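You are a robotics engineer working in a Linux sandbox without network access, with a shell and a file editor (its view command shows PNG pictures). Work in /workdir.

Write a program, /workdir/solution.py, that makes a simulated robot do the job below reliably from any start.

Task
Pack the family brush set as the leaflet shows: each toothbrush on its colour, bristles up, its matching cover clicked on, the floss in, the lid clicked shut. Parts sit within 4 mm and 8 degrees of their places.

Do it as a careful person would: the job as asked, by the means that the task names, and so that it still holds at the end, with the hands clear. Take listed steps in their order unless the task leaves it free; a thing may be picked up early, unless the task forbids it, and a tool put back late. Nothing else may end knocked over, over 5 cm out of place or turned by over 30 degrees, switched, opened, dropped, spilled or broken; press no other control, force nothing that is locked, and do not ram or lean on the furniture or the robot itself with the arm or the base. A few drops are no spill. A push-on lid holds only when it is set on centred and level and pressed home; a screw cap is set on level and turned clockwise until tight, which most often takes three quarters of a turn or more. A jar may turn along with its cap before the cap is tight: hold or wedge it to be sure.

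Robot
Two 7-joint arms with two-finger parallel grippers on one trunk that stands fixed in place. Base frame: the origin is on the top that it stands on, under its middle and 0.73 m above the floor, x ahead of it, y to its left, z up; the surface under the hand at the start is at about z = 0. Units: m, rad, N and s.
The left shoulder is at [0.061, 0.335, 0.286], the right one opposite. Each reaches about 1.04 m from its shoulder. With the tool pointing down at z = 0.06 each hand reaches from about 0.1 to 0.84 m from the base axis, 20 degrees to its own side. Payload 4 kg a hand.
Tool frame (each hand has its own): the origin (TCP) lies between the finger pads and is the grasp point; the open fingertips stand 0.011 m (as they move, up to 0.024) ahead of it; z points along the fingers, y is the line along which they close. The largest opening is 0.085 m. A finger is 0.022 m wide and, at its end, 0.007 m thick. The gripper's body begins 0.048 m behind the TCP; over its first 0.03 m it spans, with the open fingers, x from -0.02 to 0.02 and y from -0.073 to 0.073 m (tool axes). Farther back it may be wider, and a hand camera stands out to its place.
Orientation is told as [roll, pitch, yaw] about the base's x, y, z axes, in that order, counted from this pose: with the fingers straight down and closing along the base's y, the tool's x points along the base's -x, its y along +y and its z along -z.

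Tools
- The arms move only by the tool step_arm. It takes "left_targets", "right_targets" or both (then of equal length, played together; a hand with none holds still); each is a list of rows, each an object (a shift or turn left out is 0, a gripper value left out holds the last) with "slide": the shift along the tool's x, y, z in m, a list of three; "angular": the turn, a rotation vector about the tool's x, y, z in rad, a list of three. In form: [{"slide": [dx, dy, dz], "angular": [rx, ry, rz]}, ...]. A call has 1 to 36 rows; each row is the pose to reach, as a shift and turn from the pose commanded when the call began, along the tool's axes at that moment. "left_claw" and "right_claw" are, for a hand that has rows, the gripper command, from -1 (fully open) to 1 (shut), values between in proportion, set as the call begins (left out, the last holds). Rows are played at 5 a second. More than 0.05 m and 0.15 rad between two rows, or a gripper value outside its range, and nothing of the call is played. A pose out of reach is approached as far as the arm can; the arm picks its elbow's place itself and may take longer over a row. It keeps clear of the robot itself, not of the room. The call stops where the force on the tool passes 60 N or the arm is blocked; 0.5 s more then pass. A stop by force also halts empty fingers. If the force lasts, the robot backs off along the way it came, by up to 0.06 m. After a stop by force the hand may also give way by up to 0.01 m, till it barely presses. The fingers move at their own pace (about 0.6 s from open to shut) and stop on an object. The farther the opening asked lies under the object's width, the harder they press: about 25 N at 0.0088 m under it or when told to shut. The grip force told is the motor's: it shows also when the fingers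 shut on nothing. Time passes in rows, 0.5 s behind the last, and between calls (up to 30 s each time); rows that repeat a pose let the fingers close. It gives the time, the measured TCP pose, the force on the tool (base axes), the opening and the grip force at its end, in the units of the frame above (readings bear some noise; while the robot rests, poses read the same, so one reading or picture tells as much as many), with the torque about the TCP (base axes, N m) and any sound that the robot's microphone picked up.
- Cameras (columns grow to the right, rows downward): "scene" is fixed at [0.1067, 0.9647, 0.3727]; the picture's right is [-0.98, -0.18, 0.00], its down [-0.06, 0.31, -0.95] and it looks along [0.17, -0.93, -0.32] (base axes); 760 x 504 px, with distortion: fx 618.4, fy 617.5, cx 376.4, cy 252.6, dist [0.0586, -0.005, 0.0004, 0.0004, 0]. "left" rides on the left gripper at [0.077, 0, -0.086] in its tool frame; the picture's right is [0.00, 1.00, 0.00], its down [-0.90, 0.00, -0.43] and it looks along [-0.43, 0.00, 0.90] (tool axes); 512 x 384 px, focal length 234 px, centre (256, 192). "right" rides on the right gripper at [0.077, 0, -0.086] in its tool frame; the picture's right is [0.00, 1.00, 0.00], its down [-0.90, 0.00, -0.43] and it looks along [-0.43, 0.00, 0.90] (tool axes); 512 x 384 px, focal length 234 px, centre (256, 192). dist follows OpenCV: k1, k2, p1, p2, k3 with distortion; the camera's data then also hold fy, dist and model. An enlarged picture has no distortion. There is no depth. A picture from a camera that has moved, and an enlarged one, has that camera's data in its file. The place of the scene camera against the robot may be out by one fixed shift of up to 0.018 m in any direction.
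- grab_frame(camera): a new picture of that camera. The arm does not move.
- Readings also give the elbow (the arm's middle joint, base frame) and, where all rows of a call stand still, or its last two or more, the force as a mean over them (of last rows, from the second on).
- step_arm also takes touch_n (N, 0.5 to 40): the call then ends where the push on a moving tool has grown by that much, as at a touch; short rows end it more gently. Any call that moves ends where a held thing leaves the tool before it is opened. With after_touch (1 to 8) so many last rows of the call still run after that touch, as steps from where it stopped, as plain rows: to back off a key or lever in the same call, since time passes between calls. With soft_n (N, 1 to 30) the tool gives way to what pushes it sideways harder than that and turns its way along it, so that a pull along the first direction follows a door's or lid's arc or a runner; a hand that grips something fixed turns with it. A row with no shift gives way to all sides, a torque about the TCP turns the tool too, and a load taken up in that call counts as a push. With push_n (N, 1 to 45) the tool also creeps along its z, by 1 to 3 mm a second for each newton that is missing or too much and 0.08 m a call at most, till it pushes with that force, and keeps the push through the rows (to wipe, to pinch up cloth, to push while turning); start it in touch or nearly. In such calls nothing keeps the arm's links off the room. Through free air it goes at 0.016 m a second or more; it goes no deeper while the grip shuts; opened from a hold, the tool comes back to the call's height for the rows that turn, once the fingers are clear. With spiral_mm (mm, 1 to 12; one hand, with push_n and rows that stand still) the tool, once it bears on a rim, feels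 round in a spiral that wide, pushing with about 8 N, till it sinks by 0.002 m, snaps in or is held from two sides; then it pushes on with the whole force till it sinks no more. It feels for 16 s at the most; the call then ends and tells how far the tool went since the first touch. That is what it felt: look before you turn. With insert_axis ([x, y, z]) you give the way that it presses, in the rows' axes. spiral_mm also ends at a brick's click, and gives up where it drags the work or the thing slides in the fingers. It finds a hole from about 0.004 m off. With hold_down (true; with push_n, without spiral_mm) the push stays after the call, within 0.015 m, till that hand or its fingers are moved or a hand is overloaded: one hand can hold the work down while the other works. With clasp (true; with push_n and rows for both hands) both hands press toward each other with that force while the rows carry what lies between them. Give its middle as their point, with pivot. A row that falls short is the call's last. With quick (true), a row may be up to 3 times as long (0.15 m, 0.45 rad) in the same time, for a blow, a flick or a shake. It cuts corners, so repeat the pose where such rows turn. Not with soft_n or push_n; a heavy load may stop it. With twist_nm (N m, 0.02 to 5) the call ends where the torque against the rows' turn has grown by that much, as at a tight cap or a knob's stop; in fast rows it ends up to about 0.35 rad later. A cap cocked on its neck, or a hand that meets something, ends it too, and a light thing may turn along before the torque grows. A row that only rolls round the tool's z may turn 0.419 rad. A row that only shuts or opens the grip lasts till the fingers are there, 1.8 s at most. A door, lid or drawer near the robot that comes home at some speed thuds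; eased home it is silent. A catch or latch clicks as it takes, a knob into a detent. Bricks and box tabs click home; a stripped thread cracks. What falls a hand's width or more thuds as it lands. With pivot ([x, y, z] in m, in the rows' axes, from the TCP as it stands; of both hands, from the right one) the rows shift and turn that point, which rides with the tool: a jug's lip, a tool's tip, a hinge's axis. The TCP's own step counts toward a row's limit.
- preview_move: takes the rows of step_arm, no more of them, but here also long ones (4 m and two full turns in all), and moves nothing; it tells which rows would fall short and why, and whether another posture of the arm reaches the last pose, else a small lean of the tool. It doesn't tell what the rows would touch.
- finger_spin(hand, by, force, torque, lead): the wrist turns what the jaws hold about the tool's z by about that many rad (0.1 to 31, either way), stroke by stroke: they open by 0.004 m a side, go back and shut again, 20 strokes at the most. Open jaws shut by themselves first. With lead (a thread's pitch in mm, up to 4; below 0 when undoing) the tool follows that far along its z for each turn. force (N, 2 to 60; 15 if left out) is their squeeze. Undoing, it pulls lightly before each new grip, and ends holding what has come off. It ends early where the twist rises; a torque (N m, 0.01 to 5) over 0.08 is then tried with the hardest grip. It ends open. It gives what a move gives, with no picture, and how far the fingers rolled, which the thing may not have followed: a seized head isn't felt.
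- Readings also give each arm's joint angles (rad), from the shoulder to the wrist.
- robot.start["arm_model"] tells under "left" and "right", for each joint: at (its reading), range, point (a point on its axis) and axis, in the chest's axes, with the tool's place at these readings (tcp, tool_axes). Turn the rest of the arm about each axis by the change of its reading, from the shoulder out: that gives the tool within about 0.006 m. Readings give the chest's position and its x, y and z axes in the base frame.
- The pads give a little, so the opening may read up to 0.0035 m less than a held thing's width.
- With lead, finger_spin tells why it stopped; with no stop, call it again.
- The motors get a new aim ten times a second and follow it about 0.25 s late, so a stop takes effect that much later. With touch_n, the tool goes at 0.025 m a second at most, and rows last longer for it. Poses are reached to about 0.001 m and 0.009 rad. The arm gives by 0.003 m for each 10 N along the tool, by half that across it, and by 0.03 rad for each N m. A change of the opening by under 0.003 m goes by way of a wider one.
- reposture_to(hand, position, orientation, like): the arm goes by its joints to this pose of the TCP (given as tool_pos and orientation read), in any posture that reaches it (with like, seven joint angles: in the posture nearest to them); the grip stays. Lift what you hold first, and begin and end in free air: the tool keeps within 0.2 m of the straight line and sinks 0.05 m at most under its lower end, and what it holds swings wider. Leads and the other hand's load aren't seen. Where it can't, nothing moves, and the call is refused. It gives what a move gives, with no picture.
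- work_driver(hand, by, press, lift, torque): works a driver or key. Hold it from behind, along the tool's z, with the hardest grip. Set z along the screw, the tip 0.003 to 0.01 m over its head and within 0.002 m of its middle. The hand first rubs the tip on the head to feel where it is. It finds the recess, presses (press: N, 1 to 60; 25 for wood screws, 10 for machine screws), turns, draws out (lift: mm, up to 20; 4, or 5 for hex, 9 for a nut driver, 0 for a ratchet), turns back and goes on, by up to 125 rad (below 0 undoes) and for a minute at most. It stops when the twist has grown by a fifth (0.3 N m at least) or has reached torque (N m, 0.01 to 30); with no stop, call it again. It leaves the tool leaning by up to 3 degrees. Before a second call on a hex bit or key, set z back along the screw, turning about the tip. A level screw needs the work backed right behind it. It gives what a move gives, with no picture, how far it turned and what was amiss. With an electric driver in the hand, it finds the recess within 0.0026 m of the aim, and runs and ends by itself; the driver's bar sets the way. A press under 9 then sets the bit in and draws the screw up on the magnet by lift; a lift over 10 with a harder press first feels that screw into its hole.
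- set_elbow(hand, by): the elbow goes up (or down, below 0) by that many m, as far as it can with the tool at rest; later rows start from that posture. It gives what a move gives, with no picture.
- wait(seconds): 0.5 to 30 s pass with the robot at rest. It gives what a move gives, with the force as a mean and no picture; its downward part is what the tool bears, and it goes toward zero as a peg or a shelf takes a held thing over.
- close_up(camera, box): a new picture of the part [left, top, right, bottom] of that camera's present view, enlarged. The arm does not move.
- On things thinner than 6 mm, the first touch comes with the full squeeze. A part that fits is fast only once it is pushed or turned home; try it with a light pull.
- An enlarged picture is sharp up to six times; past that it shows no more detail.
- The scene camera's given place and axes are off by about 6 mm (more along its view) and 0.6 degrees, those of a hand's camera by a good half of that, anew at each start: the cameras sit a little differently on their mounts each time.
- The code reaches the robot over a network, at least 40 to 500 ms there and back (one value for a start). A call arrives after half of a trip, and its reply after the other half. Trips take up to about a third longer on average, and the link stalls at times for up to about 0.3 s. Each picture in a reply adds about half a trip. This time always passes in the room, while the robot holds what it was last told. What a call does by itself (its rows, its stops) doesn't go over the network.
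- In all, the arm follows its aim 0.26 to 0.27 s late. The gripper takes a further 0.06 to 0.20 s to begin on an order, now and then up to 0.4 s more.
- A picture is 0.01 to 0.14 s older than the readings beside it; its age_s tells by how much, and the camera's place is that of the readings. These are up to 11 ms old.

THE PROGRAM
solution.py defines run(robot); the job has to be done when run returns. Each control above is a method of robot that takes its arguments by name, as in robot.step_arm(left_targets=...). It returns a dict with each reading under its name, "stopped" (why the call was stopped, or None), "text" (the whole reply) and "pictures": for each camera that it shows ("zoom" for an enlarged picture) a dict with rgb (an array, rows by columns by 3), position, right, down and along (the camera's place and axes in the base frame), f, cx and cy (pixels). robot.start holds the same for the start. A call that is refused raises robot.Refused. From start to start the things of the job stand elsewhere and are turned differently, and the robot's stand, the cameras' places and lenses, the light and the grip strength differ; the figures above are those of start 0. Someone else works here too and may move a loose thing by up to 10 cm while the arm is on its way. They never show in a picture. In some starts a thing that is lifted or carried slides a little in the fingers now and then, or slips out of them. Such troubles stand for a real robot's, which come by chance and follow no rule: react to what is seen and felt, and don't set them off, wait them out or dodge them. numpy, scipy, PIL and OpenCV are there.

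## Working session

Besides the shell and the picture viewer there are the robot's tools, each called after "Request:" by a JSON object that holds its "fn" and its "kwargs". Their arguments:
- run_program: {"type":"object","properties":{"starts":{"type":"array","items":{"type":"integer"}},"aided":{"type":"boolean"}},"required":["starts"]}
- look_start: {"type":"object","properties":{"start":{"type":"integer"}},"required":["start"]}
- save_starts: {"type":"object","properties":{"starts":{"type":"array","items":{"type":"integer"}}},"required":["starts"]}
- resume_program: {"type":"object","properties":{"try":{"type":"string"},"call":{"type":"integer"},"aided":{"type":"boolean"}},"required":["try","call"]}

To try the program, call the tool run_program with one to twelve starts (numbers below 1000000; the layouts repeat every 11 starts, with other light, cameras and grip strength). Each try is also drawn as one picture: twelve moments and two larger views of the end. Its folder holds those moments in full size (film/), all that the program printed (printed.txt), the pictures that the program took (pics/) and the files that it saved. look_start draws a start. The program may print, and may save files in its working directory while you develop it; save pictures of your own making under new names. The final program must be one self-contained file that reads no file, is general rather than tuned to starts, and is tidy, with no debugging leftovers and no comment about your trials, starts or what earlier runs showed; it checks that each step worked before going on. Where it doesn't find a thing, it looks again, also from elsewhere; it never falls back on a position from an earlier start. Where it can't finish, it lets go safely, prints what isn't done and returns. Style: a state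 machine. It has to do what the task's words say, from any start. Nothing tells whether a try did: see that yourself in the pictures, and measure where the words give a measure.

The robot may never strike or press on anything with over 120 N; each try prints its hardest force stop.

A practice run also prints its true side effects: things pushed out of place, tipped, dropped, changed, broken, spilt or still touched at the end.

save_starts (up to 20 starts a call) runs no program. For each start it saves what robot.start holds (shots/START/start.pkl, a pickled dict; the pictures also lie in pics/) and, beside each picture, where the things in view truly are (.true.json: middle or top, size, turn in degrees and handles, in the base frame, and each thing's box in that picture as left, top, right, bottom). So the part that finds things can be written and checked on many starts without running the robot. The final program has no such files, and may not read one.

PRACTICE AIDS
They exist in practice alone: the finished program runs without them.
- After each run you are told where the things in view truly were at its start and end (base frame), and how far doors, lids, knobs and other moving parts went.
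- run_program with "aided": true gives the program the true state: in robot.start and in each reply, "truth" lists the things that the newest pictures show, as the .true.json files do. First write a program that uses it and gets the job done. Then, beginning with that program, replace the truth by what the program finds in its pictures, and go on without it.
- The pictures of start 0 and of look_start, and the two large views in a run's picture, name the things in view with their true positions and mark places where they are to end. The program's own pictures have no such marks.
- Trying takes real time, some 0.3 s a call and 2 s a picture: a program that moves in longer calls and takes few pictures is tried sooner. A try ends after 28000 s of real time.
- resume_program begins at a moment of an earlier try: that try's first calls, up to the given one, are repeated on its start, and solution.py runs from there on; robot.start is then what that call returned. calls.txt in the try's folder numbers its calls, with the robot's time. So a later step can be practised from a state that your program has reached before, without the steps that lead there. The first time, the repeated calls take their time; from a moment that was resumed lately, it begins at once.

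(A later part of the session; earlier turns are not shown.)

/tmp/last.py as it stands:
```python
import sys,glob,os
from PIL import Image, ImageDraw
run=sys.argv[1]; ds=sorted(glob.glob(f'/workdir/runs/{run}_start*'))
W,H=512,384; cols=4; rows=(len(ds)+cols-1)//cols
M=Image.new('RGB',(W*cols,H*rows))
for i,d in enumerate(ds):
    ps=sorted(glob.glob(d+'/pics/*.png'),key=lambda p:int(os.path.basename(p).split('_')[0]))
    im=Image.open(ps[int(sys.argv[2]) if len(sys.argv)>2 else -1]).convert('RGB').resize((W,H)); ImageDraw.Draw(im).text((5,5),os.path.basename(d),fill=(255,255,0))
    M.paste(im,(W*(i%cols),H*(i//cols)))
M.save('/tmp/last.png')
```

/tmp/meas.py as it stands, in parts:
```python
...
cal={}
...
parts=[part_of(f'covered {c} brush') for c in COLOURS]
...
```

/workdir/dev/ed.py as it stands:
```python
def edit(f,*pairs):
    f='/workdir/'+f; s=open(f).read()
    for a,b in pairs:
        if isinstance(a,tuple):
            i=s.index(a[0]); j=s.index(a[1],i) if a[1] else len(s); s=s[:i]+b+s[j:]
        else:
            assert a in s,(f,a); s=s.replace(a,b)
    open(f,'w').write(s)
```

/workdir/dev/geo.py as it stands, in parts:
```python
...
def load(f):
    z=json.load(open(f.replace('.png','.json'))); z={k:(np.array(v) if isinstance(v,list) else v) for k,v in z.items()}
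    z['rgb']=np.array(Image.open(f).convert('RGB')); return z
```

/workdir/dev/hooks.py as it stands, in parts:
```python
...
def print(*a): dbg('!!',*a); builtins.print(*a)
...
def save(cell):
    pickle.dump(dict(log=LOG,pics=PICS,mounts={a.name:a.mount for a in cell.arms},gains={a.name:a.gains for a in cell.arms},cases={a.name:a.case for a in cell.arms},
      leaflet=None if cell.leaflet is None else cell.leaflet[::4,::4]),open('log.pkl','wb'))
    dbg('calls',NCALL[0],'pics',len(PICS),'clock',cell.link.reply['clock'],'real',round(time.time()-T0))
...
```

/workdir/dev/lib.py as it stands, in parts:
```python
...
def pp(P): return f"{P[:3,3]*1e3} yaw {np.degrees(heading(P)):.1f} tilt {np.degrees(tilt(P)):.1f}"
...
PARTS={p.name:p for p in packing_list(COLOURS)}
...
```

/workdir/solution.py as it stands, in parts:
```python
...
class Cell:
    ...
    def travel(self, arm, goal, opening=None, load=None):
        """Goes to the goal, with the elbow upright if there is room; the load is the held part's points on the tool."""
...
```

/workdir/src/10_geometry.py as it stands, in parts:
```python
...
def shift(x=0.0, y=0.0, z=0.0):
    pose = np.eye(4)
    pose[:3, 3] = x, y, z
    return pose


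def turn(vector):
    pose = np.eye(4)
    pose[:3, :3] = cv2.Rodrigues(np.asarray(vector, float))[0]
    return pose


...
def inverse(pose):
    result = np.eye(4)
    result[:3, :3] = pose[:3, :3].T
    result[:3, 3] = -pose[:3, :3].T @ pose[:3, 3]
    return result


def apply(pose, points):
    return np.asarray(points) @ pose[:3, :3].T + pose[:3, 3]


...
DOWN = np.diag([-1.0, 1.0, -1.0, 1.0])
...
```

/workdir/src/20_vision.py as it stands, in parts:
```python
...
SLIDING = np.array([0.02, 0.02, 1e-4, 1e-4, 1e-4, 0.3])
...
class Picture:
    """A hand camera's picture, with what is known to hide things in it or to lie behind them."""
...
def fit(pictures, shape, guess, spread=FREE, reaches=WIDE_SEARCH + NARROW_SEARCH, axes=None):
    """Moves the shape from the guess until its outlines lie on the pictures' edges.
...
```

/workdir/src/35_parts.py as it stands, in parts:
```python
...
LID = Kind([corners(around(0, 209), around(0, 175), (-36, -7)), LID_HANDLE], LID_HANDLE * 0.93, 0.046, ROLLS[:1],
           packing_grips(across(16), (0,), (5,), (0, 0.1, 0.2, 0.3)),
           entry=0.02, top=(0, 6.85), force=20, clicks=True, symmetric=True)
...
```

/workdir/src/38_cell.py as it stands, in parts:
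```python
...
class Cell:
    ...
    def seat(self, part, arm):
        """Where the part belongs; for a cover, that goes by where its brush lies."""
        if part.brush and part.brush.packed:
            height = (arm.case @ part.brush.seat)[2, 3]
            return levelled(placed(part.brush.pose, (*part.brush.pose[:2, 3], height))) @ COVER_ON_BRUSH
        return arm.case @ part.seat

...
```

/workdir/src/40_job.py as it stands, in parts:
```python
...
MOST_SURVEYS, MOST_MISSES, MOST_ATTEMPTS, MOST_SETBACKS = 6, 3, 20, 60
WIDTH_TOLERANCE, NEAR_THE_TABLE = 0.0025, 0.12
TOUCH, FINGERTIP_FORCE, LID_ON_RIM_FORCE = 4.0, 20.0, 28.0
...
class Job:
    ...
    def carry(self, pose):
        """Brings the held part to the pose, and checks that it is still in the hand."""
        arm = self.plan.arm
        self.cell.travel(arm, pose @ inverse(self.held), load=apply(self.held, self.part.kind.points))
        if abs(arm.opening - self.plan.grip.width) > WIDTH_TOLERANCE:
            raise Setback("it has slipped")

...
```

View /tmp/a.png

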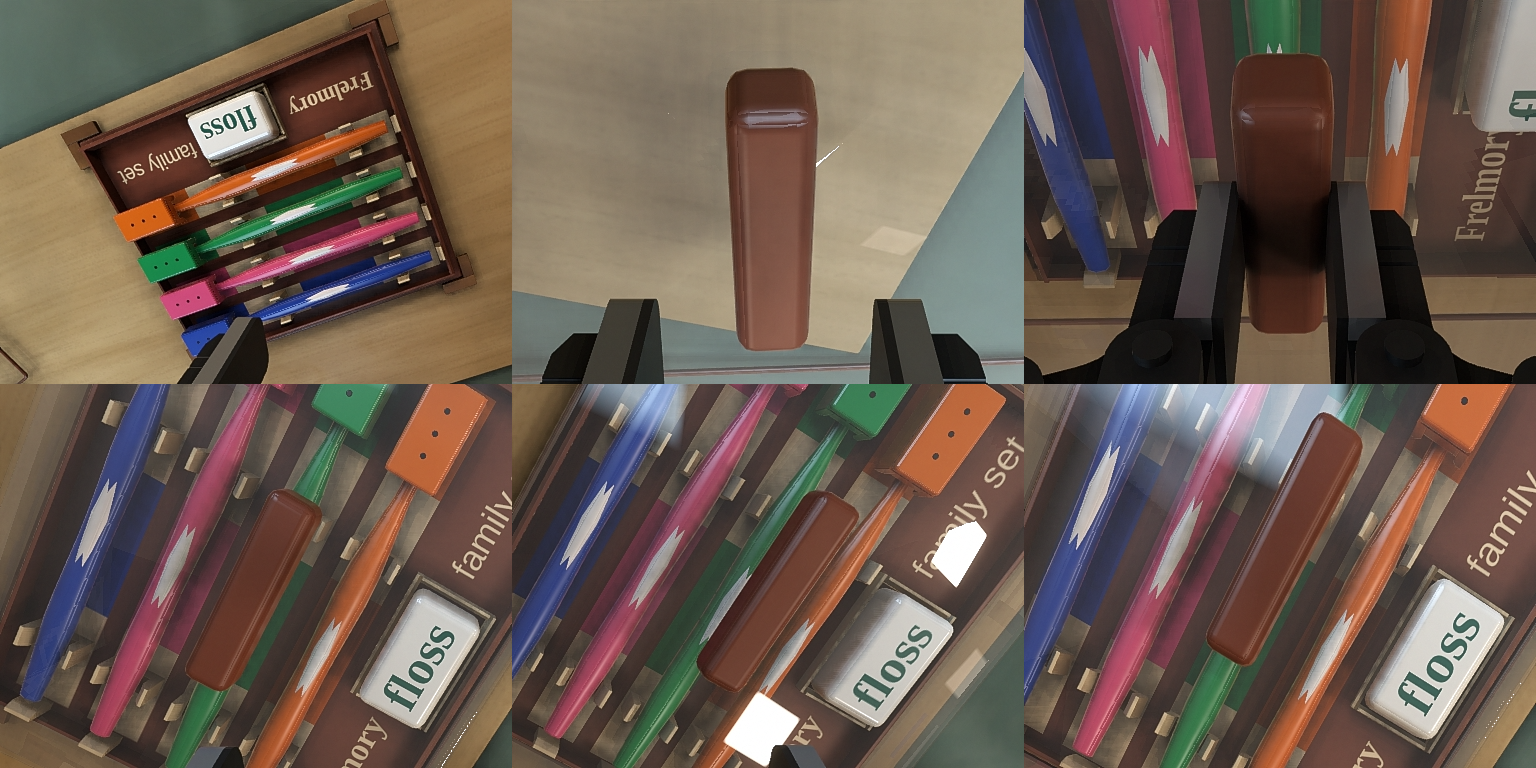

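```bash
cd /workdir && cat > /tmp/m2.py <<'EOF'
sys_argv=None
import sys; sys.argv=['x','047_start6009','0.275','-0.03','9999']
exec(open('/tmp/meas.py').read())
arm,c=cal['right']; D='/workdir/runs/047_start6009/pics/'
arm.opening=.016; p=Picture(load(D+'958_zoom.png'),arm)
for part in (parts[0],parts[2]):
    for x in (0,.004):
        g=fit([p],part.shape,c@part.seat@shift(x),SLIDING); print(part.tint,x,np.round((inverse(c@part.seat)@g.pose)[:3,3]*1e3,1),round(g.share,2),g.sought)
lid=PARTS['lid']
print('tool',pp(p.tool@DOWN))
for pitch in (-.1,0,.1):
    guess=p.tool@inverse(LID.grips[0].tool); guess=min((p.tool@inverse(g.tool) for g in LID.grips),key=tilt)
    g=fit([p],lid.shape,guess@turn(pitch*Y),np.array([.0015,.001,.005,.002,.1,.01])); print('lid',pp(g.pose),round(g.share,2),'lowest',round(apply(g.pose,LID.solids[0])[:,2].min()*1e3,1))
arm.opening=.032; p=Picture(load(D+'950_zoom.png'),arm); print('hover tool',pp(p.tool@DOWN))
EOF
./py /tmp/m2.py; grep -A2 -h "^SEAT lid" runs/03[789]_start*/debug.txt | grep "in hand" | sed 's/.*chosen//; s/\[.0.*est//' | cut -c1-120 | sort -t't' -k4 | awk '{print}' | head -40
```

```text
right [275.75 -29.9    0.3 ] yaw -0.0 tilt 0.0 0.99
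left [276.23 -30.93   0.62] yaw -0.0 tilt 0.0 0.99
orange 0 [ 2.6 -0.  -0. ] 0.66 109
orange 0.004 [ 2.7 -0.  -0. ] 0.66 109
pink 0 [-1.2  0.5  0. ] 0.54 110
pink 0.004 [-1.1  0.5  0. ] 0.54 110
tool [275.38 -37.22  99.81] yaw 89.7 tilt 16.9
lid [275.52 -30.28  75.45] yaw 90.2 tilt 2.5 0.59 lowest 34.6
lid [275.43 -30.86  75.95] yaw 90.1 tilt 2.9 0.63 lowest 34.4
lid [275.43 -31.15  76.24] yaw 90.1 tilt 3.1 0.61 lowest 34.2
hover tool [ 267.71 -374.26  106.33] yaw -163.6 tilt 17.4
  [223.7 118.6  71.8] yaw -89.5 tilt 0.5 
  [224.2 118.9  78.2] yaw 90.0 tilt 0.4 
  [225.  120.5  79. ] yaw -89.7 tilt 0.1 
  [272.5  70.1  79.9] yaw 90.3 tilt 2.2 
  [272.7  69.8  79.5] yaw 90.2 tilt 0.0 
  [273.3 -31.1  73.3] yaw 90.3 tilt 3.5 
  [274.2 170.1  79.3] yaw 90.1 tilt 0.2 
  [274.3 -30.1  75.9] yaw 89.6 tilt 2.4 
  [274.4  68.4  80.2] yaw 90.3 tilt 0.4 
  [274.4 -29.1  78.8] yaw -90.2 tilt 0.1 
  [274.5 168.1  78.6] yaw -89.9 tilt 0.3 
  [274.7 -31.8  79.6] yaw -90.0 tilt 0.4 
  [274.9 170.8  76.5] yaw 90.1 tilt 0.3 
  [275.   69.8  78.7] yaw -90.2 tilt 0.2 
  [275.   71.4  78.6] yaw -90.2 tilt 0.2 
  [275.1 170.6  78.6] yaw -90.2 tilt 0.0 
  [275.3  68.7  79.8] yaw 90.2 tilt 0.1 
  [275.4  67.6  79.5] yaw 89.6 tilt 0.3 
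  [275.6 -30.3  77.7] yaw -90.5 tilt 0.2 
  [275.6 -31.1  76.4] yaw -90.2 tilt 0.1 
  [275.6 169.5  77.3] yaw 89.5 tilt 0.1 
  [275.7 170.1  79.3] yaw -90.2 tilt 0.3 
  [275.8 -30.3  77.4] yaw -90.0 tilt 2.7 
  [275.9  70.8  79. ] yaw -90.2 tilt 0.1 
  [276.1 -31.7  80.9] yaw -90.1 tilt 0.2 
  [276.2 171.   80.1] yaw -90.0 tilt 0.4 
  [276.4  69.2  80.5] yaw 89.8 tilt 0.3 
  [276.6 -31.9  77.7] yaw -90.2 tilt 0.2 
  [276.7 168.9  77.2] yaw -89.9 tilt 2.3 
  [276.7 169.1  79.3] yaw 89.9 tilt 0.1 
  [276.9 168.6  79.7] yaw 89.9 tilt 0.1 
  [277.5 167.7  78.9] yaw -90.2 tilt 0.5 
  [278.  170.7  76.1] yaw -90.4 tilt 0.1 
  [278.8 169.5  76.4] yaw 89.8 tilt 0.5 
 [0.3 0.1 0.1] rot  [275.7 171.4  80.9] yaw 90.3 tilt 0.3 
```

```bash
cd /workdir && cat > /tmp/e.py <<'EOF'
from ed import edit
edit('src/40_job.py',
 ('''        """Brings the held part to the pose, and checks that it is still in the hand."""
        arm = self.plan.arm
        self.cell.travel(arm, pose @ inverse(self.held), load=apply(self.held, self.part.kind.points))
''','''        """Brings the held part to the pose, with room to pivot between the pads, and checks that it is still held."""
        arm, points = self.plan.arm, self.part.kind.points
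        load = np.concatenate([apply(turn(angle * Y) @ self.held, points) for angle in (-MOST_PIVOT, MOST_PIVOT)])
        self.cell.travel(arm, pose @ inverse(self.held), load=load)
'''),
 ('''WIDTH_TOLERANCE, NEAR_THE_TABLE = 0.0025, 0.12''','''WIDTH_TOLERANCE, NEAR_THE_TABLE, MOST_PIVOT = 0.0025, 0.12, 0.15'''))
EOF
./py /tmp/e.py && ./build final && awk 'length>125' solution.py; rm -rf keep/src_j; cp -r src keep/src_j; cp solution.py keep/final_4.py; diff keep/final_3.py solution.py
```

```text
1516c1516
< WIDTH_TOLERANCE, NEAR_THE_TABLE = 0.0025, 0.12
---
> WIDTH_TOLERANCE, NEAR_THE_TABLE, MOST_PIVOT = 0.0025, 0.12, 0.15
1708,1710c1708,1711
<         """Brings the held part to the pose, and checks that it is still in the hand."""
<         arm = self.plan.arm
<         self.cell.travel(arm, pose @ inverse(self.held), load=apply(self.held, self.part.kind.points))
---
>         """Brings the held part to the pose, with room to pivot between the pads, and checks that it is still held."""
>         arm, points = self.plan.arm, self.part.kind.points
>         load = np.concatenate([apply(turn(angle * Y) @ self.held, points) for angle in (-MOST_PIVOT, MOST_PIVOT)])
>         self.cell.travel(arm, pose @ inverse(self.held), load=load)
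```

Request:
{"fn": "run_program", "kwargs": {"starts": [7000,7001,7002,7003,7004,7005,7006,7007,7008,7009,7010,7011]}}

```text
start 7000: the program ran to its end; ended at 658 s after 659 calls; force stops 0; side effects: none; picture: runs/048_start7000/film.png
truly, at the start (base frame, m): blue toothbrush middle [0.265, 0.329, 0.026], turned -90.0 degrees; pink toothbrush middle [0.365, 0.329, 0.026], turned -90.0 degrees; green toothbrush middle [0.215, 0.329, 0.026], turned -90.0 degrees; orange toothbrush middle [0.315, 0.329, 0.026], turned -90.0 degrees; floss dispenser middle [0.413, 0.322, 0.019], turned -21.0 degrees; blue head cover middle [0.184, -0.071, 0.017], turned 43.0 degrees; pink head cover middle [0.41, 0.134, 0.017], turned -144.0 degrees; green head cover middle [0.399, -0.046, 0.017], turned -47.0 degrees; orange head cover middle [0.428, 0.073, 0.017], turned -22.0 degrees; brush case lid middle [0.331, -0.205, 0.032], turned 104.0 degrees; brush set board middle [0.31, 0.07, 0.012], turned -90.0 degrees; brush case middle [0.275, 0.07, 0.019], turned -90.0 degrees; brush set leaflet middle [0.606, 0.052, 0.133], turned -91.0 degrees; slip printer middle [0.425, 0.84, 0.064], turned -90.0 degrees; blue plug middle [0.258, 0.772, 0.006], turned -90.0 degrees
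truly, at the end (base frame, m): blue toothbrush middle [0.338, 0.069, 0.026], turned -90.0 degrees; pink toothbrush middle [0.307, 0.07, 0.026], turned -90.0 degrees; green toothbrush middle [0.277, 0.07, 0.026], turned -90.0 degrees; orange toothbrush middle [0.247, 0.069, 0.026], turned -91.0 degrees; floss dispenser middle [0.214, 0.07, 0.023], turned -90.0 degrees; blue head cover middle [0.337, -0.007, 0.028], turned 90.0 degrees; pink head cover middle [0.307, -0.007, 0.028], turned -90.0 degrees; green head cover middle [0.277, -0.007, 0.028], turned -91.0 degrees; orange head cover middle [0.247, -0.008, 0.028], turned -92.0 degrees; brush case lid middle [0.275, 0.07, 0.036], turned 90.0 degrees; blue plug middle [0.258, 0.772, 0.006], turned -90.0 degrees; slip printer middle [0.425, 0.84, 0.064], turned -90.0 degrees
Could not put it in its place and press it home (pink brush): stopped in row 14 (left hand): the held thing left the tool; the commanded pose is now the measured one
Could not take it (floss): it is no longer where it was
The set is packed and the lid has clicked shut.

start 7001: the program ran to its end; ended at 721 s after 642 calls; force stops 0; side effects: none; picture: runs/048_start7001/film.png
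truly, at the start (base frame, m): blue toothbrush middle [0.265, 0.329, 0.026], turned -90.0 degrees; pink toothbrush middle [0.365, 0.329, 0.026], turned -90.0 degrees; green toothbrush middle [0.215, 0.329, 0.026], turned -90.0 degrees; orange toothbrush middle [0.315, 0.329, 0.026], turned -90.0 degrees; floss dispenser middle [0.161, 0.242, 0.017], turned -150.0 degrees; blue head cover middle [0.187, -0.12, 0.017], turned 5.0 degrees; pink head cover middle [0.181, 0.354, 0.017], turned -69.0 degrees; green head cover middle [0.334, 0.209, 0.017], turned -13.0 degrees; orange head cover middle [0.466, 0.192, 0.011], turned -65.0 degrees; brush case lid middle [0.36, -0.22, 0.032], turned -85.0 degrees; brush set board middle [0.31, 0.07, 0.012], turned -90.0 degrees; brush case middle [0.275, 0.07, 0.019], turned -90.0 degrees; brush set leaflet middle [0.61, 0.059, 0.133], turned -90.0 degrees; slip printer middle [0.425, 0.84, 0.064], turned -90.0 degrees; blue plug middle [0.258, 0.772, 0.006], turned -90.0 degrees
truly, at the end (base frame, m): blue toothbrush middle [0.338, 0.069, 0.026], turned -90.0 degrees; pink toothbrush middle [0.308, 0.07, 0.026], turned -90.0 degrees; green toothbrush middle [0.278, 0.069, 0.026], turned -90.0 degrees; orange toothbrush middle [0.248, 0.07, 0.026], turned -90.0 degrees; floss dispenser middle [0.215, 0.071, 0.023], turned -90.0 degrees; blue head cover middle [0.338, -0.007, 0.028], turned -91.0 degrees; pink head cover middle [0.308, -0.006, 0.028], turned -90.0 degrees; green head cover middle [0.279, -0.008, 0.028], turned -91.0 degrees; orange head cover middle [0.248, -0.007, 0.028], turned -90.0 degrees; brush case lid middle [0.276, 0.07, 0.036], turned 90.0 degrees; blue plug middle [0.258, 0.772, 0.006],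 turned -90.0 degrees; slip printer middle [0.425, 0.84, 0.064], turned -90.0 degrees
The set is packed and the lid has clicked shut.

start 7002: the program ran to its end; ended at 935 s after 606 calls; force stops 0; side effects: none; picture: runs/048_start7002/film.png
truly, at the start (base frame, m): blue toothbrush middle [0.265, 0.229, 0.026], turned -90.0 degrees; pink toothbrush middle [0.365, 0.229, 0.026], turned -90.0 degrees; green toothbrush middle [0.215, 0.229, 0.026], turned -90.0 degrees; orange toothbrush middle [0.315, 0.229, 0.026], turned -90.0 degrees; floss dispenser middle [0.416, 0.274, 0.019], turned 133.0 degrees; blue head cover middle [0.462, 0.006, 0.01], turned -82.0 degrees; pink head cover middle [0.136, 0.041, 0.007], turned 64.0 degrees; green head cover middle [0.33, -0.168, 0.017], turned -31.0 degrees; orange head cover middle [0.144, -0.112, 0.007], turned -50.0 degrees; brush case lid middle [0.337, -0.358, 0.032], turned 66.0 degrees; brush set board middle [0.31, -0.03, 0.012], turned -90.0 degrees; brush case middle [0.275, -0.03, 0.019], turned -90.0 degrees; brush set leaflet middle [0.591, -0.004, 0.133], turned -89.0 degrees; slip printer middle [0.425, 0.74, 0.064], turned -90.0 degrees; blue plug middle [0.258, 0.672, 0.006], turned -90.0 degrees
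truly, at the end (base frame, m): blue toothbrush middle [0.338, -0.031, 0.026], turned -89.0 degrees; pink toothbrush middle [0.308, -0.033, 0.026], turned -90.0 degrees; green toothbrush middle [0.278, -0.033, 0.026], turned -90.0 degrees; orange toothbrush middle [0.248, -0.03, 0.026], turned -89.0 degrees; floss dispenser middle [0.213, -0.031, 0.023], turned -90.0 degrees; blue head cover middle [0.338, -0.108, 0.028], turned -90.0 degrees; pink head cover middle [0.308, -0.109, 0.028], turned -90.0 degrees; green head cover middle [0.278, -0.11, 0.028], turned -90.0 degrees; orange head cover middle [0.248, -0.107, 0.028], turned 90.0 degrees; brush case lid middle [0.275, -0.031, 0.036], turned -90.0 degrees; blue plug middle [0.258, 0.672, 0.006], turned -90.0 degrees; slip printer middle [0.425, 0.74, 0.064], turned -90.0 degrees
The set is packed and the lid has clicked shut.

start 7003: the program ran to its end; ended at 820 s after 765 calls; force stops 0; side effects: none; picture: runs/048_start7003/film.png
truly, at the start (base frame, m): blue toothbrush middle [0.215, 0.379, 0.026], turned -90.0 degrees; pink toothbrush middle [0.315, 0.379, 0.026], turned -90.0 degrees; green toothbrush middle [0.165, 0.379, 0.026], turned -90.0 degrees; orange toothbrush middle [0.265, 0.379, 0.026], turned -90.0 degrees; floss dispenser middle [0.382, 0.339, 0.019], turned -115.0 degrees; blue head cover middle [0.411, 0.175, 0.013], turned 35.0 degrees; pink head cover middle [0.359, -0.025, 0.017], turned 151.0 degrees; green head cover middle [0.414, 0.127, 0.011], turned -44.0 degrees; orange head cover middle [0.372, 0.456, 0.017], turned -44.0 degrees; brush case lid middle [0.193, -0.116, 0.032], turned -169.0 degrees; brush set leaflet middle [0.557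, 0.148, 0.133], turned -87.0 degrees; brush set board middle [0.26, 0.12, 0.012], turned -90.0 degrees; brush case middle [0.225, 0.12, 0.019], turned -90.0 degrees
truly, at the end (base frame, m): blue toothbrush middle [0.288, 0.12, 0.026], turned -90.0 degrees; pink toothbrush middle [0.259, 0.119, 0.026], turned -90.0 degrees; green toothbrush middle [0.229, 0.12, 0.026], turned -90.0 degrees; orange toothbrush middle [0.199, 0.119, 0.026], turned -90.0 degrees; floss dispenser middle [0.164, 0.119, 0.023], turned -90.0 degrees; blue head cover middle [0.288, 0.044, 0.028], turned 90.0 degrees; pink head cover middle [0.258, 0.042, 0.028], turned 91.0 degrees; green head cover middle [0.228, 0.043, 0.028], turned 90.0 degrees; orange head cover middle [0.199, 0.042, 0.028], turned -90.0 degrees; brush case lid middle [0.226, 0.119, 0.036], turned 90.0 degrees; blue plug middle [0.208, 0.822, 0.006], turned -90.0 degrees; slip printer middle [0.375, 0.89, 0.064], turned -90.0 degrees
Could not find a part and measure how it lies (green brush): the right arm has no free way
The set is packed and the lid has clicked shut.

start 7004: the program ran to its end; ended at 851 s after 599 calls; force stops 0; side effects: none; picture: runs/048_start7004/film.png
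truly, at the start (base frame, m): blue toothbrush middle [0.265, 0.329, 0.026], turned -90.0 degrees; pink toothbrush middle [0.365, 0.329, 0.026], turned -90.0 degrees; green toothbrush middle [0.215, 0.329, 0.026], turned -90.0 degrees; orange toothbrush middle [0.315, 0.329, 0.026], turned -90.0 degrees; floss dispenser middle [0.461, 0.148, 0.016], turned -103.0 degrees; blue head cover middle [0.412, 0.31, 0.017], turned -88.0 degrees; pink head cover middle [0.418, 0.415, 0.017], turned -43.0 degrees; green head cover middle [0.456, -0.058, 0.015], turned 45.0 degrees; orange head cover middle [0.439, -0.141, 0.017], turned -4.0 degrees; brush case lid middle [0.244, -0.273, 0.031], turned 80.0 degrees; brush case middle [0.275, 0.07, 0.019], turned -90.0 degrees; brush set board middle [0.31, 0.07, 0.012], turned -90.0 degrees; brush set leaflet middle [0.61, 0.146, 0.133], turned -90.0 degrees; slip printer middle [0.425, 0.84, 0.064], turned -90.0 degrees; blue plug middle [0.258, 0.772, 0.006], turned -90.0 degrees
truly, at the end (base frame, m): blue toothbrush middle [0.338, 0.068, 0.026], turned -90.0 degrees; pink toothbrush middle [0.309, 0.069, 0.026], turned -91.0 degrees; green toothbrush middle [0.278, 0.069, 0.026], turned -90.0 degrees; orange toothbrush middle [0.248, 0.07, 0.026], turned -90.0 degrees; floss dispenser middle [0.215, 0.07, 0.023], turned -90.0 degrees; blue head cover middle [0.338, -0.008, 0.028], turned -90.0 degrees; pink head cover middle [0.308, -0.008, 0.028], turned 90.0 degrees; green head cover middle [0.278, -0.007, 0.028], turned -90.0 degrees; orange head cover middle [0.248, -0.006, 0.028], turned -90.0 degrees; brush case lid middle [0.276, 0.07, 0.036], turned 90.0 degrees; blue plug middle [0.258, 0.772, 0.006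], turned -90.0 degrees; slip printer middle [0.425, 0.84, 0.064], turned -90.0 degrees
The set is packed and the lid has clicked shut.

start 7005: the program ran to its end; ended at 795 s after 656 calls; force stops 0; side effects: none; picture: runs/048_start7005/film.png
truly, at the start (base frame, m): blue toothbrush middle [0.265, 0.429, 0.026], turned -90.0 degrees; pink toothbrush middle [0.365, 0.429, 0.026], turned -90.0 degrees; green toothbrush middle [0.215, 0.429, 0.026], turned -90.0 degrees; orange toothbrush middle [0.315, 0.429, 0.026], turned -90.0 degrees; blue head cover middle [0.389, 0.308, 0.017], turned 94.0 degrees; pink head cover middle [0.435, 0.349, 0.017], turned 7.0 degrees; green head cover middle [0.398, -0.014, 0.017], turned -116.0 degrees; orange head cover middle [0.418, -0.081, 0.017], turned 27.0 degrees; brush case lid middle [0.241, -0.113, 0.032], turned -15.0 degrees; brush case middle [0.275, 0.17, 0.019], turned -90.0 degrees; brush set board middle [0.31, 0.17, 0.012], turned -90.0 degrees; brush set leaflet middle [0.598, 0.207, 0.133], turned -95.0 degrees
truly, at the end (base frame, m): blue toothbrush middle [0.339, 0.168, 0.026], turned -90.0 degrees; pink toothbrush middle [0.308, 0.168, 0.026], turned -90.0 degrees; green toothbrush middle [0.279, 0.169, 0.026], turned -90.0 degrees; orange toothbrush middle [0.249, 0.169, 0.026], turned -90.0 degrees; floss dispenser middle [0.214, 0.169, 0.023], turned -90.0 degrees; blue head cover middle [0.339, 0.092, 0.028], turned -91.0 degrees; pink head cover middle [0.308, 0.091, 0.028], turned 90.0 degrees; green head cover middle [0.278, 0.092, 0.028], turned 89.0 degrees; orange head cover middle [0.249, 0.092, 0.028], turned -90.0 degrees; brush case lid middle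 [0.276, 0.169, 0.036], turned 90.0 degrees
Could not take it (orange cover): it is no longer where it was
The set is packed and the lid has clicked shut.

start 7006: the program ran to its end; ended at 863 s after 625 calls; force stops 0; side effects: none; picture: runs/048_start7006/film.png
truly, at the start (base frame, m): blue toothbrush middle [0.265, 0.429, 0.026], turned -90.0 degrees; pink toothbrush middle [0.365, 0.429, 0.026], turned -90.0 degrees; green toothbrush middle [0.215, 0.429, 0.026], turned -90.0 degrees; orange toothbrush middle [0.315, 0.429, 0.026], turned -90.0 degrees; floss dispenser middle [0.172, 0.471, 0.019], turned 107.0 degrees; blue head cover middle [0.229, -0.144, 0.017], turned 131.0 degrees; pink head cover middle [0.465, 0.446, 0.011], turned -60.0 degrees; green head cover middle [0.435, 0.388, 0.017], turned -12.0 degrees; orange head cover middle [0.302, 0.038, 0.017], turned -13.0 degrees; brush case lid middle [0.358, -0.119, 0.032], turned -89.0 degrees; brush case middle [0.275, 0.17, 0.019], turned -90.0 degrees; brush set board middle [0.31, 0.17, 0.012], turned -90.0 degrees; brush set leaflet middle [0.613, 0.217, 0.133], turned -90.0 degrees
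truly, at the end (base frame, m): blue toothbrush middle [0.339, 0.171, 0.026], turned -89.0 degrees; pink toothbrush middle [0.309, 0.17, 0.026], turned -90.0 degrees; green toothbrush middle [0.279, 0.171, 0.026], turned -90.0 degrees; orange toothbrush middle [0.249, 0.169, 0.026], turned -90.0 degrees; floss dispenser middle [0.215, 0.171, 0.023], turned -90.0 degrees; blue head cover middle [0.34, 0.094, 0.028], turned -90.0 degrees; pink head cover middle [0.309, 0.093, 0.028], turned -90.0 degrees; green head cover middle [0.279, 0.094, 0.028], turned -90.0 degrees; orange head cover middle [0.249, 0.092, 0.028], turned -90.0 degrees; brush case lid middle [0.276, 0.171, 0.036], turned 90.0 degrees
The set is packed and the lid has clicked shut.

start 7007: the program ran to its end; ended at 1056 s after 667 calls; force stops 0; side effects: none; picture: runs/048_start7007/film.png
truly, at the start (base frame, m): blue toothbrush middle [0.265, 0.429, 0.026], turned -90.0 degrees; pink toothbrush middle [0.365, 0.429, 0.026], turned -90.0 degrees; green toothbrush middle [0.215, 0.429, 0.026], turned -90.0 degrees; orange toothbrush middle [0.315, 0.429, 0.026], turned -90.0 degrees; floss dispenser middle [0.433, 0.367, 0.019], turned -70.0 degrees; blue head cover middle [0.149, 0.122, 0.01], turned 140.0 degrees; pink head cover middle [0.456, 0.17, 0.015], turned 127.0 degrees; green head cover middle [0.417, 0.235, 0.017], turned 87.0 degrees; orange head cover middle [0.164, 0.023, 0.015], turned 177.0 degrees; brush case lid middle [0.345, -0.161, 0.032], turned 28.0 degrees; brush case middle [0.275, 0.17, 0.019], turned -90.0 degrees; brush set board middle [0.31, 0.17, 0.012], turned -90.0 degrees; brush set leaflet middle [0.606, 0.216, 0.133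], turned -87.0 degrees
truly, at the end (base frame, m): blue toothbrush middle [0.338, 0.17, 0.026], turned -90.0 degrees; pink toothbrush middle [0.308, 0.171, 0.026], turned -89.0 degrees; green toothbrush middle [0.278, 0.17, 0.026], turned -90.0 degrees; orange toothbrush middle [0.248, 0.171, 0.026], turned -90.0 degrees; floss dispenser middle [0.214, 0.171, 0.023], turned -90.0 degrees; blue head cover middle [0.338, 0.094, 0.028], turned -90.0 degrees; pink head cover middle [0.308, 0.095, 0.028], turned -90.0 degrees; green head cover middle [0.277, 0.093, 0.028], turned -90.0 degrees; orange head cover middle [0.248, 0.094, 0.028], turned 90.0 degrees; brush case lid middle [0.275, 0.17, 0.036], turned -90.0 degrees
The set is packed and the lid has clicked shut.

start 7008: the program ran to its end; ended at 718 s after 649 calls; force stops 0; side effects: none; picture: runs/048_start7008/film.png
truly, at the start (base frame, m): blue toothbrush middle [0.265, 0.429, 0.026], turned -90.0 degrees; pink toothbrush middle [0.365, 0.429, 0.026], turned -90.0 degrees; green toothbrush middle [0.215, 0.429, 0.026], turned -90.0 degrees; orange toothbrush middle [0.315, 0.429, 0.026], turned -90.0 degrees; blue head cover middle [0.42, 0.084, 0.017], turned 29.0 degrees; pink head cover middle [0.455, 0.171, 0.015], turned 133.0 degrees; green head cover middle [0.281, 0.304, 0.017], turned -176.0 degrees; orange head cover middle [0.428, 0.422, 0.017], turned 103.0 degrees; brush case lid middle [0.331, -0.159, 0.032], turned 30.0 degrees; brush case middle [0.275, 0.17, 0.019], turned -90.0 degrees; brush set board middle [0.31, 0.17, 0.012], turned -90.0 degrees; brush set leaflet middle [0.603, 0.283, 0.133], turned -88.0 degrees; slip printer middle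 [0.425, 0.94, 0.064], turned -90.0 degrees; blue plug middle [0.258, 0.872, 0.006], turned -90.0 degrees
truly, at the end (base frame, m): blue toothbrush middle [0.338, 0.17, 0.026], turned -90.0 degrees; pink toothbrush middle [0.307, 0.17, 0.026], turned -90.0 degrees; green toothbrush middle [0.278, 0.17, 0.026], turned -90.0 degrees; orange toothbrush middle [0.247, 0.17, 0.026], turned -90.0 degrees; floss dispenser middle [0.213, 0.17, 0.023], turned -91.0 degrees; blue head cover middle [0.338, 0.093, 0.028], turned -90.0 degrees; pink head cover middle [0.308, 0.093, 0.028], turned 90.0 degrees; green head cover middle [0.278, 0.093, 0.028], turned -89.0 degrees; orange head cover middle [0.247, 0.094, 0.028], turned -90.0 degrees; brush case lid middle [0.275, 0.17, 0.036], turned 90.0 degrees; blue plug middle [0.258, 0.872, 0.006], turned -90.0 degrees; slip printer middle [0.425, 0.94, 0.064], turned -90.0 degrees
The set is packed and the lid has clicked shut.

start 7009: the program ran to its end; ended at 857 s after 614 calls; force stops 0; side effects: none; picture: runs/048_start7009/film.png
truly, at the start (base frame, m): blue toothbrush middle [0.265, 0.229, 0.026], turned -90.0 degrees; pink toothbrush middle [0.365, 0.229, 0.026], turned -90.0 degrees; green toothbrush middle [0.215, 0.229, 0.026], turned -90.0 degrees; orange toothbrush middle [0.315, 0.229, 0.026], turned -90.0 degrees; floss dispenser middle [0.47, 0.226, 0.015], turned 39.0 degrees; blue head cover middle [0.154, -0.023, 0.007], turned 69.0 degrees; pink head cover middle [0.128, 0.198, 0.007], turned 133.0 degrees; green head cover middle [0.456, 0.048, 0.015], turned -33.0 degrees; orange head cover middle [0.447, -0.151, 0.017], turned 132.0 degrees; brush case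 lid middle [0.359, -0.33, 0.032], turned 94.0 degrees; brush set board middle [0.31, -0.03, 0.012], turned -90.0 degrees; brush case middle [0.275, -0.03, 0.019], turned -90.0 degrees; brush set leaflet middle [0.612, -0.035, 0.133], turned -92.0 degrees; slip printer middle [0.425, 0.74, 0.064], turned -90.0 degrees; blue plug middle [0.258, 0.672, 0.006], turned -90.0 degrees
truly, at the end (base frame, m): blue toothbrush middle [0.338, -0.03, 0.026], turned -89.0 degrees; pink toothbrush middle [0.309, -0.032, 0.026], turned -90.0 degrees; green toothbrush middle [0.278, -0.032, 0.026], turned -89.0 degrees; orange toothbrush middle [0.249, -0.031, 0.026], turned -90.0 degrees; floss dispenser middle [0.214, -0.031, 0.023], turned -90.0 degrees; blue head cover middle [0.339, -0.107, 0.028], turned -90.0 degrees; pink head cover middle [0.309, -0.108, 0.028], turned 90.0 degrees; green head cover middle [0.279, -0.108, 0.028], turned 91.0 degrees; orange head cover middle [0.249, -0.108, 0.028], turned -90.0 degrees; brush case lid middle [0.275, -0.03, 0.036], turned -90.0 degrees
The set is packed and the lid has clicked shut.

start 7010: the program ran to its end; ended at 916 s after 678 calls; force stops 0; side effects: none; picture: runs/048_start7010/film.png
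truly, at the start (base frame, m): blue toothbrush middle [0.265, 0.229, 0.026], turned -90.0 degrees; pink toothbrush middle [0.365, 0.229, 0.026], turned -90.0 degrees; green toothbrush middle [0.215, 0.229, 0.026], turned -90.0 degrees; orange toothbrush middle [0.315, 0.229, 0.026], turned -90.0 degrees; floss dispenser middle [0.145, 0.145, 0.014], turned 147.0 degrees; blue head cover middle [0.455, -0.054, 0.015], turned -135.0 degrees; pink head cover middle [0.386, -0.226, 0.017], turned 69.0 degrees; green head cover middle [0.465, -0.226, 0.01], turned 110.0 degrees; orange head cover middle [0.466, 0.198, 0.01], turned 102.0 degrees; brush case lid middle [0.248, -0.38, 0.03], turned -164.0 degrees; brush set leaflet middle [0.603, 0.039, 0.133], turned -94.0 degrees; brush set board middle [0.31, -0.03, 0.012], turned -90.0 degrees; brush case middle [0.275, -0.03, 0.019], turned -90.0 degrees; slip printer middle [0.425, 0.74, 0.064], turned -90.0 degrees
truly, at the end (base frame, m): blue toothbrush middle [0.339, -0.03, 0.026], turned -90.0 degrees; pink toothbrush middle [0.308, -0.029, 0.026], turned -90.0 degrees; green toothbrush middle [0.279, -0.031, 0.026], turned -90.0 degrees; orange toothbrush middle [0.248, -0.03, 0.026], turned -90.0 degrees; floss dispenser middle [0.214, -0.03, 0.023], turned -90.0 degrees; blue head cover middle [0.339, -0.106, 0.028], turned -91.0 degrees; pink head cover middle [0.308, -0.106, 0.028], turned 89.0 degrees; green head cover middle [0.279, -0.108, 0.028], turned -90.0 degrees; orange head cover middle [0.249, -0.106, 0.028], turned 90.0 degrees; brush case lid middle [0.276, -0.03, 0.036], turned -90.0 degrees; blue plug middle [0.258, 0.672, 0.006], turned -90.0 degrees; slip printer middle [0.425, 0.74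, 0.064], turned -90.0 degrees
The set is packed and the lid has clicked shut.

start 7011: the program ran to its end; ended at 925 s after 650 calls; force stops 0; side effects: none; picture: runs/048_start7011/film.png
truly, at the start (base frame, m): blue toothbrush middle [0.265, 0.329, 0.026], turned -90.0 degrees; pink toothbrush middle [0.365, 0.329, 0.026], turned -90.0 degrees; green toothbrush middle [0.215, 0.329, 0.026], turned -90.0 degrees; orange toothbrush middle [0.315, 0.329, 0.026], turned -90.0 degrees; floss dispenser middle [0.413, 0.322, 0.019], turned -21.0 degrees; blue head cover middle [0.184, -0.071, 0.017], turned 43.0 degrees; pink head cover middle [0.41, 0.134, 0.017], turned -144.0 degrees; green head cover middle [0.399, -0.046, 0.017], turned -47.0 degrees; orange head cover middle [0.428, 0.073, 0.017], turned -22.0 degrees; brush case lid middle [0.331, -0.205, 0.032], turned 104.0 degrees; brush set board middle [0.31, 0.07, 0.012], turned -90.0 degrees; brush case middle [0.275, 0.07, 0.019], turned -90.0 degrees; brush set leaflet middle [0.606, 0.052, 0.133], turned -91.0 degrees; blue plug middle [0.258, 0.772, 0.006], turned -90.0 degrees; slip printer middle [0.425, 0.84, 0.064], turned -90.0 degrees
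truly, at the end (base frame, m): blue toothbrush middle [0.337, 0.069, 0.026], turned -90.0 degrees; pink toothbrush middle [0.307, 0.069, 0.026], turned -90.0 degrees; green toothbrush middle [0.278, 0.069, 0.026], turned -90.0 degrees; orange toothbrush middle [0.247, 0.07, 0.026], turned -90.0 degrees; floss dispenser middle [0.213, 0.07, 0.023], turned -90.0 degrees; blue head cover middle [0.337, -0.008, 0.028], turned -90.0 degrees; pink head cover middle [0.307, -0.008, 0.028], turned -91.0 degrees; green head cover middle [0.277, -0.007, 0.028], turned -91.0 degrees; orange head cover middle [0.247, -0.007, 0.028], turned 89.0 degrees; brush case lid middle [0.275, 0.07, 0.036], turned 90.0 degrees
Could not put it in its place and press it home (pink brush): it has slipped
The set is packed and the lid has clicked shut.
```

```bash
cd /workdir && cmp solution.py runs/048_start7011/solution.py && echo same-as-tried; grep -nE "open\(|pickle|truth|dbg|TODO|debug|trial|import os|sleep" solution.py; python3 -m pyflakes solution.py; python3 /tmp/last.py 048 -3; python3 -c "
from PIL import Image; im=Image.open('/tmp/last.png'); im.resize((1536,864)).save('/tmp/last.png')"
```

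```text
same-as-tried
python3.13: No module named pyflakes
```

View /tmp/last.png

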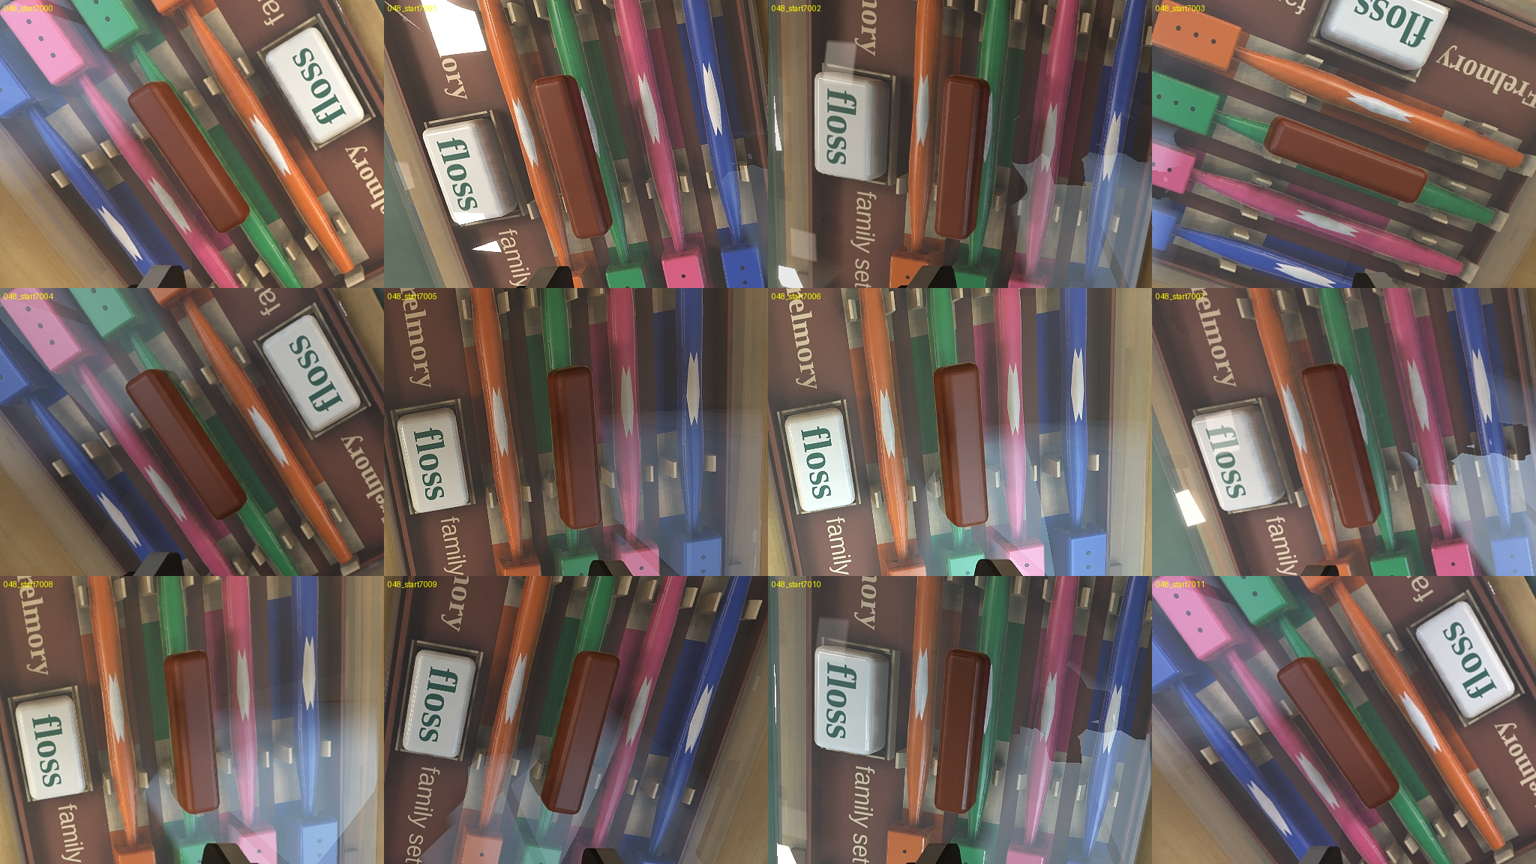

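View /workdir/runs/048_start7000/film.png

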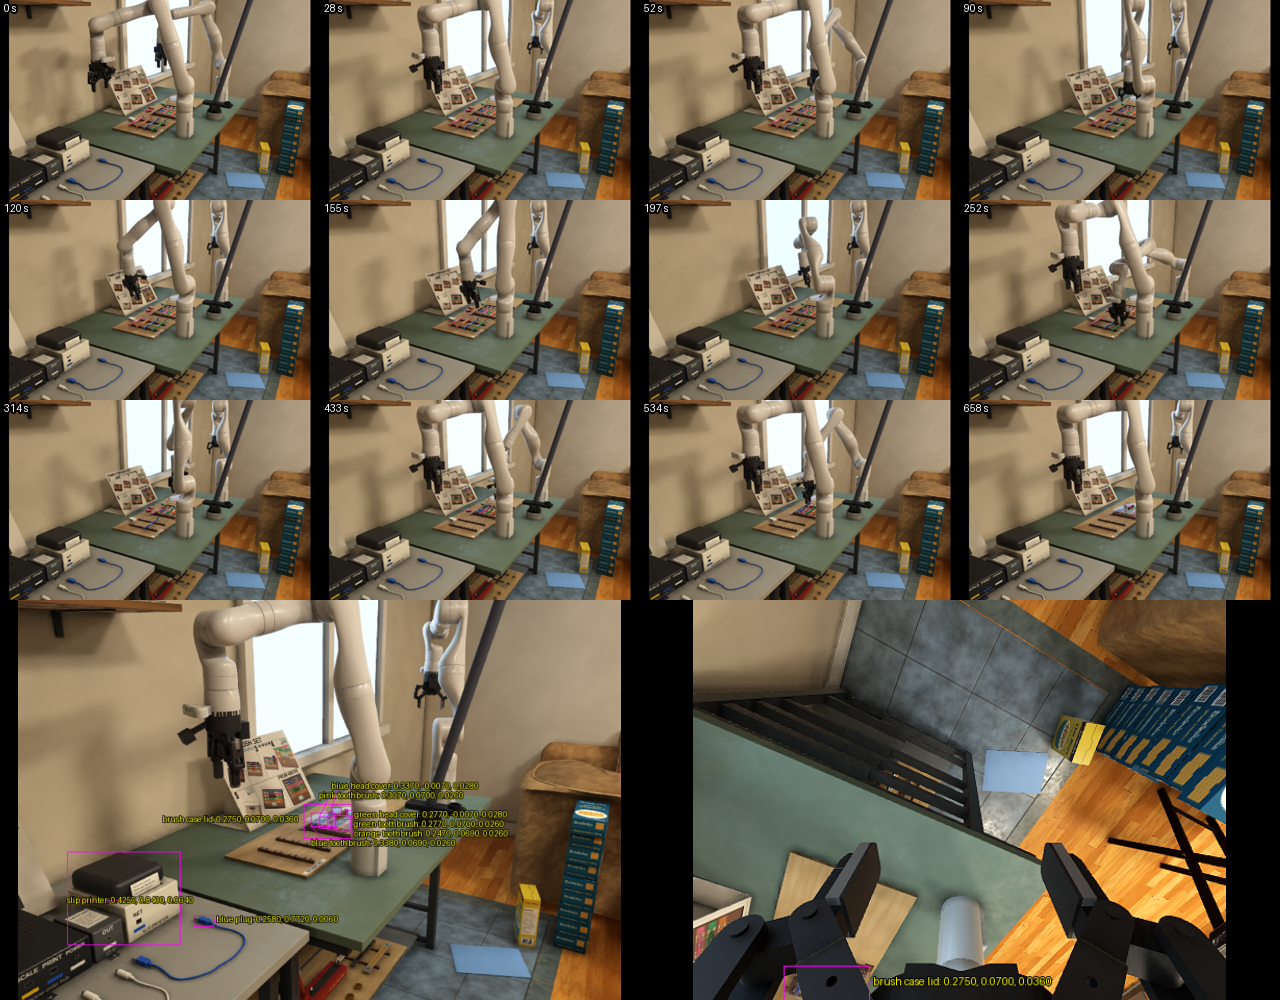

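```bash
cd /workdir && md5sum solution.py keep/final_4.py && python3 -c "import ast;ast.parse(open('solution.py').read());print('parses')" && wc -l solution.py && grep -nE "truth|open\(|pickle|imwrite|\.save\(|np\.load" solution.py; ls; ls -d */*048* 2>/dev/null | head -20
```

```text
9acd4d68d90380c1ea46e89b4b1ddfbe  solution.py
9acd4d68d90380c1ea46e89b4b1ddfbe  keep/final_4.py
parses
1873 solution.py
__pycache__
build
dev
keep
pics
py
runs
shots
solution.py
src
start0
runs/048_start7000
runs/048_start7001
runs/048_start7002
runs/048_start7003
runs/048_start7004
runs/048_start7005
runs/048_start7006
runs/048_start7007
runs/048_start7008
runs/048_start7009
runs/048_start7010
runs/048_start7011
```

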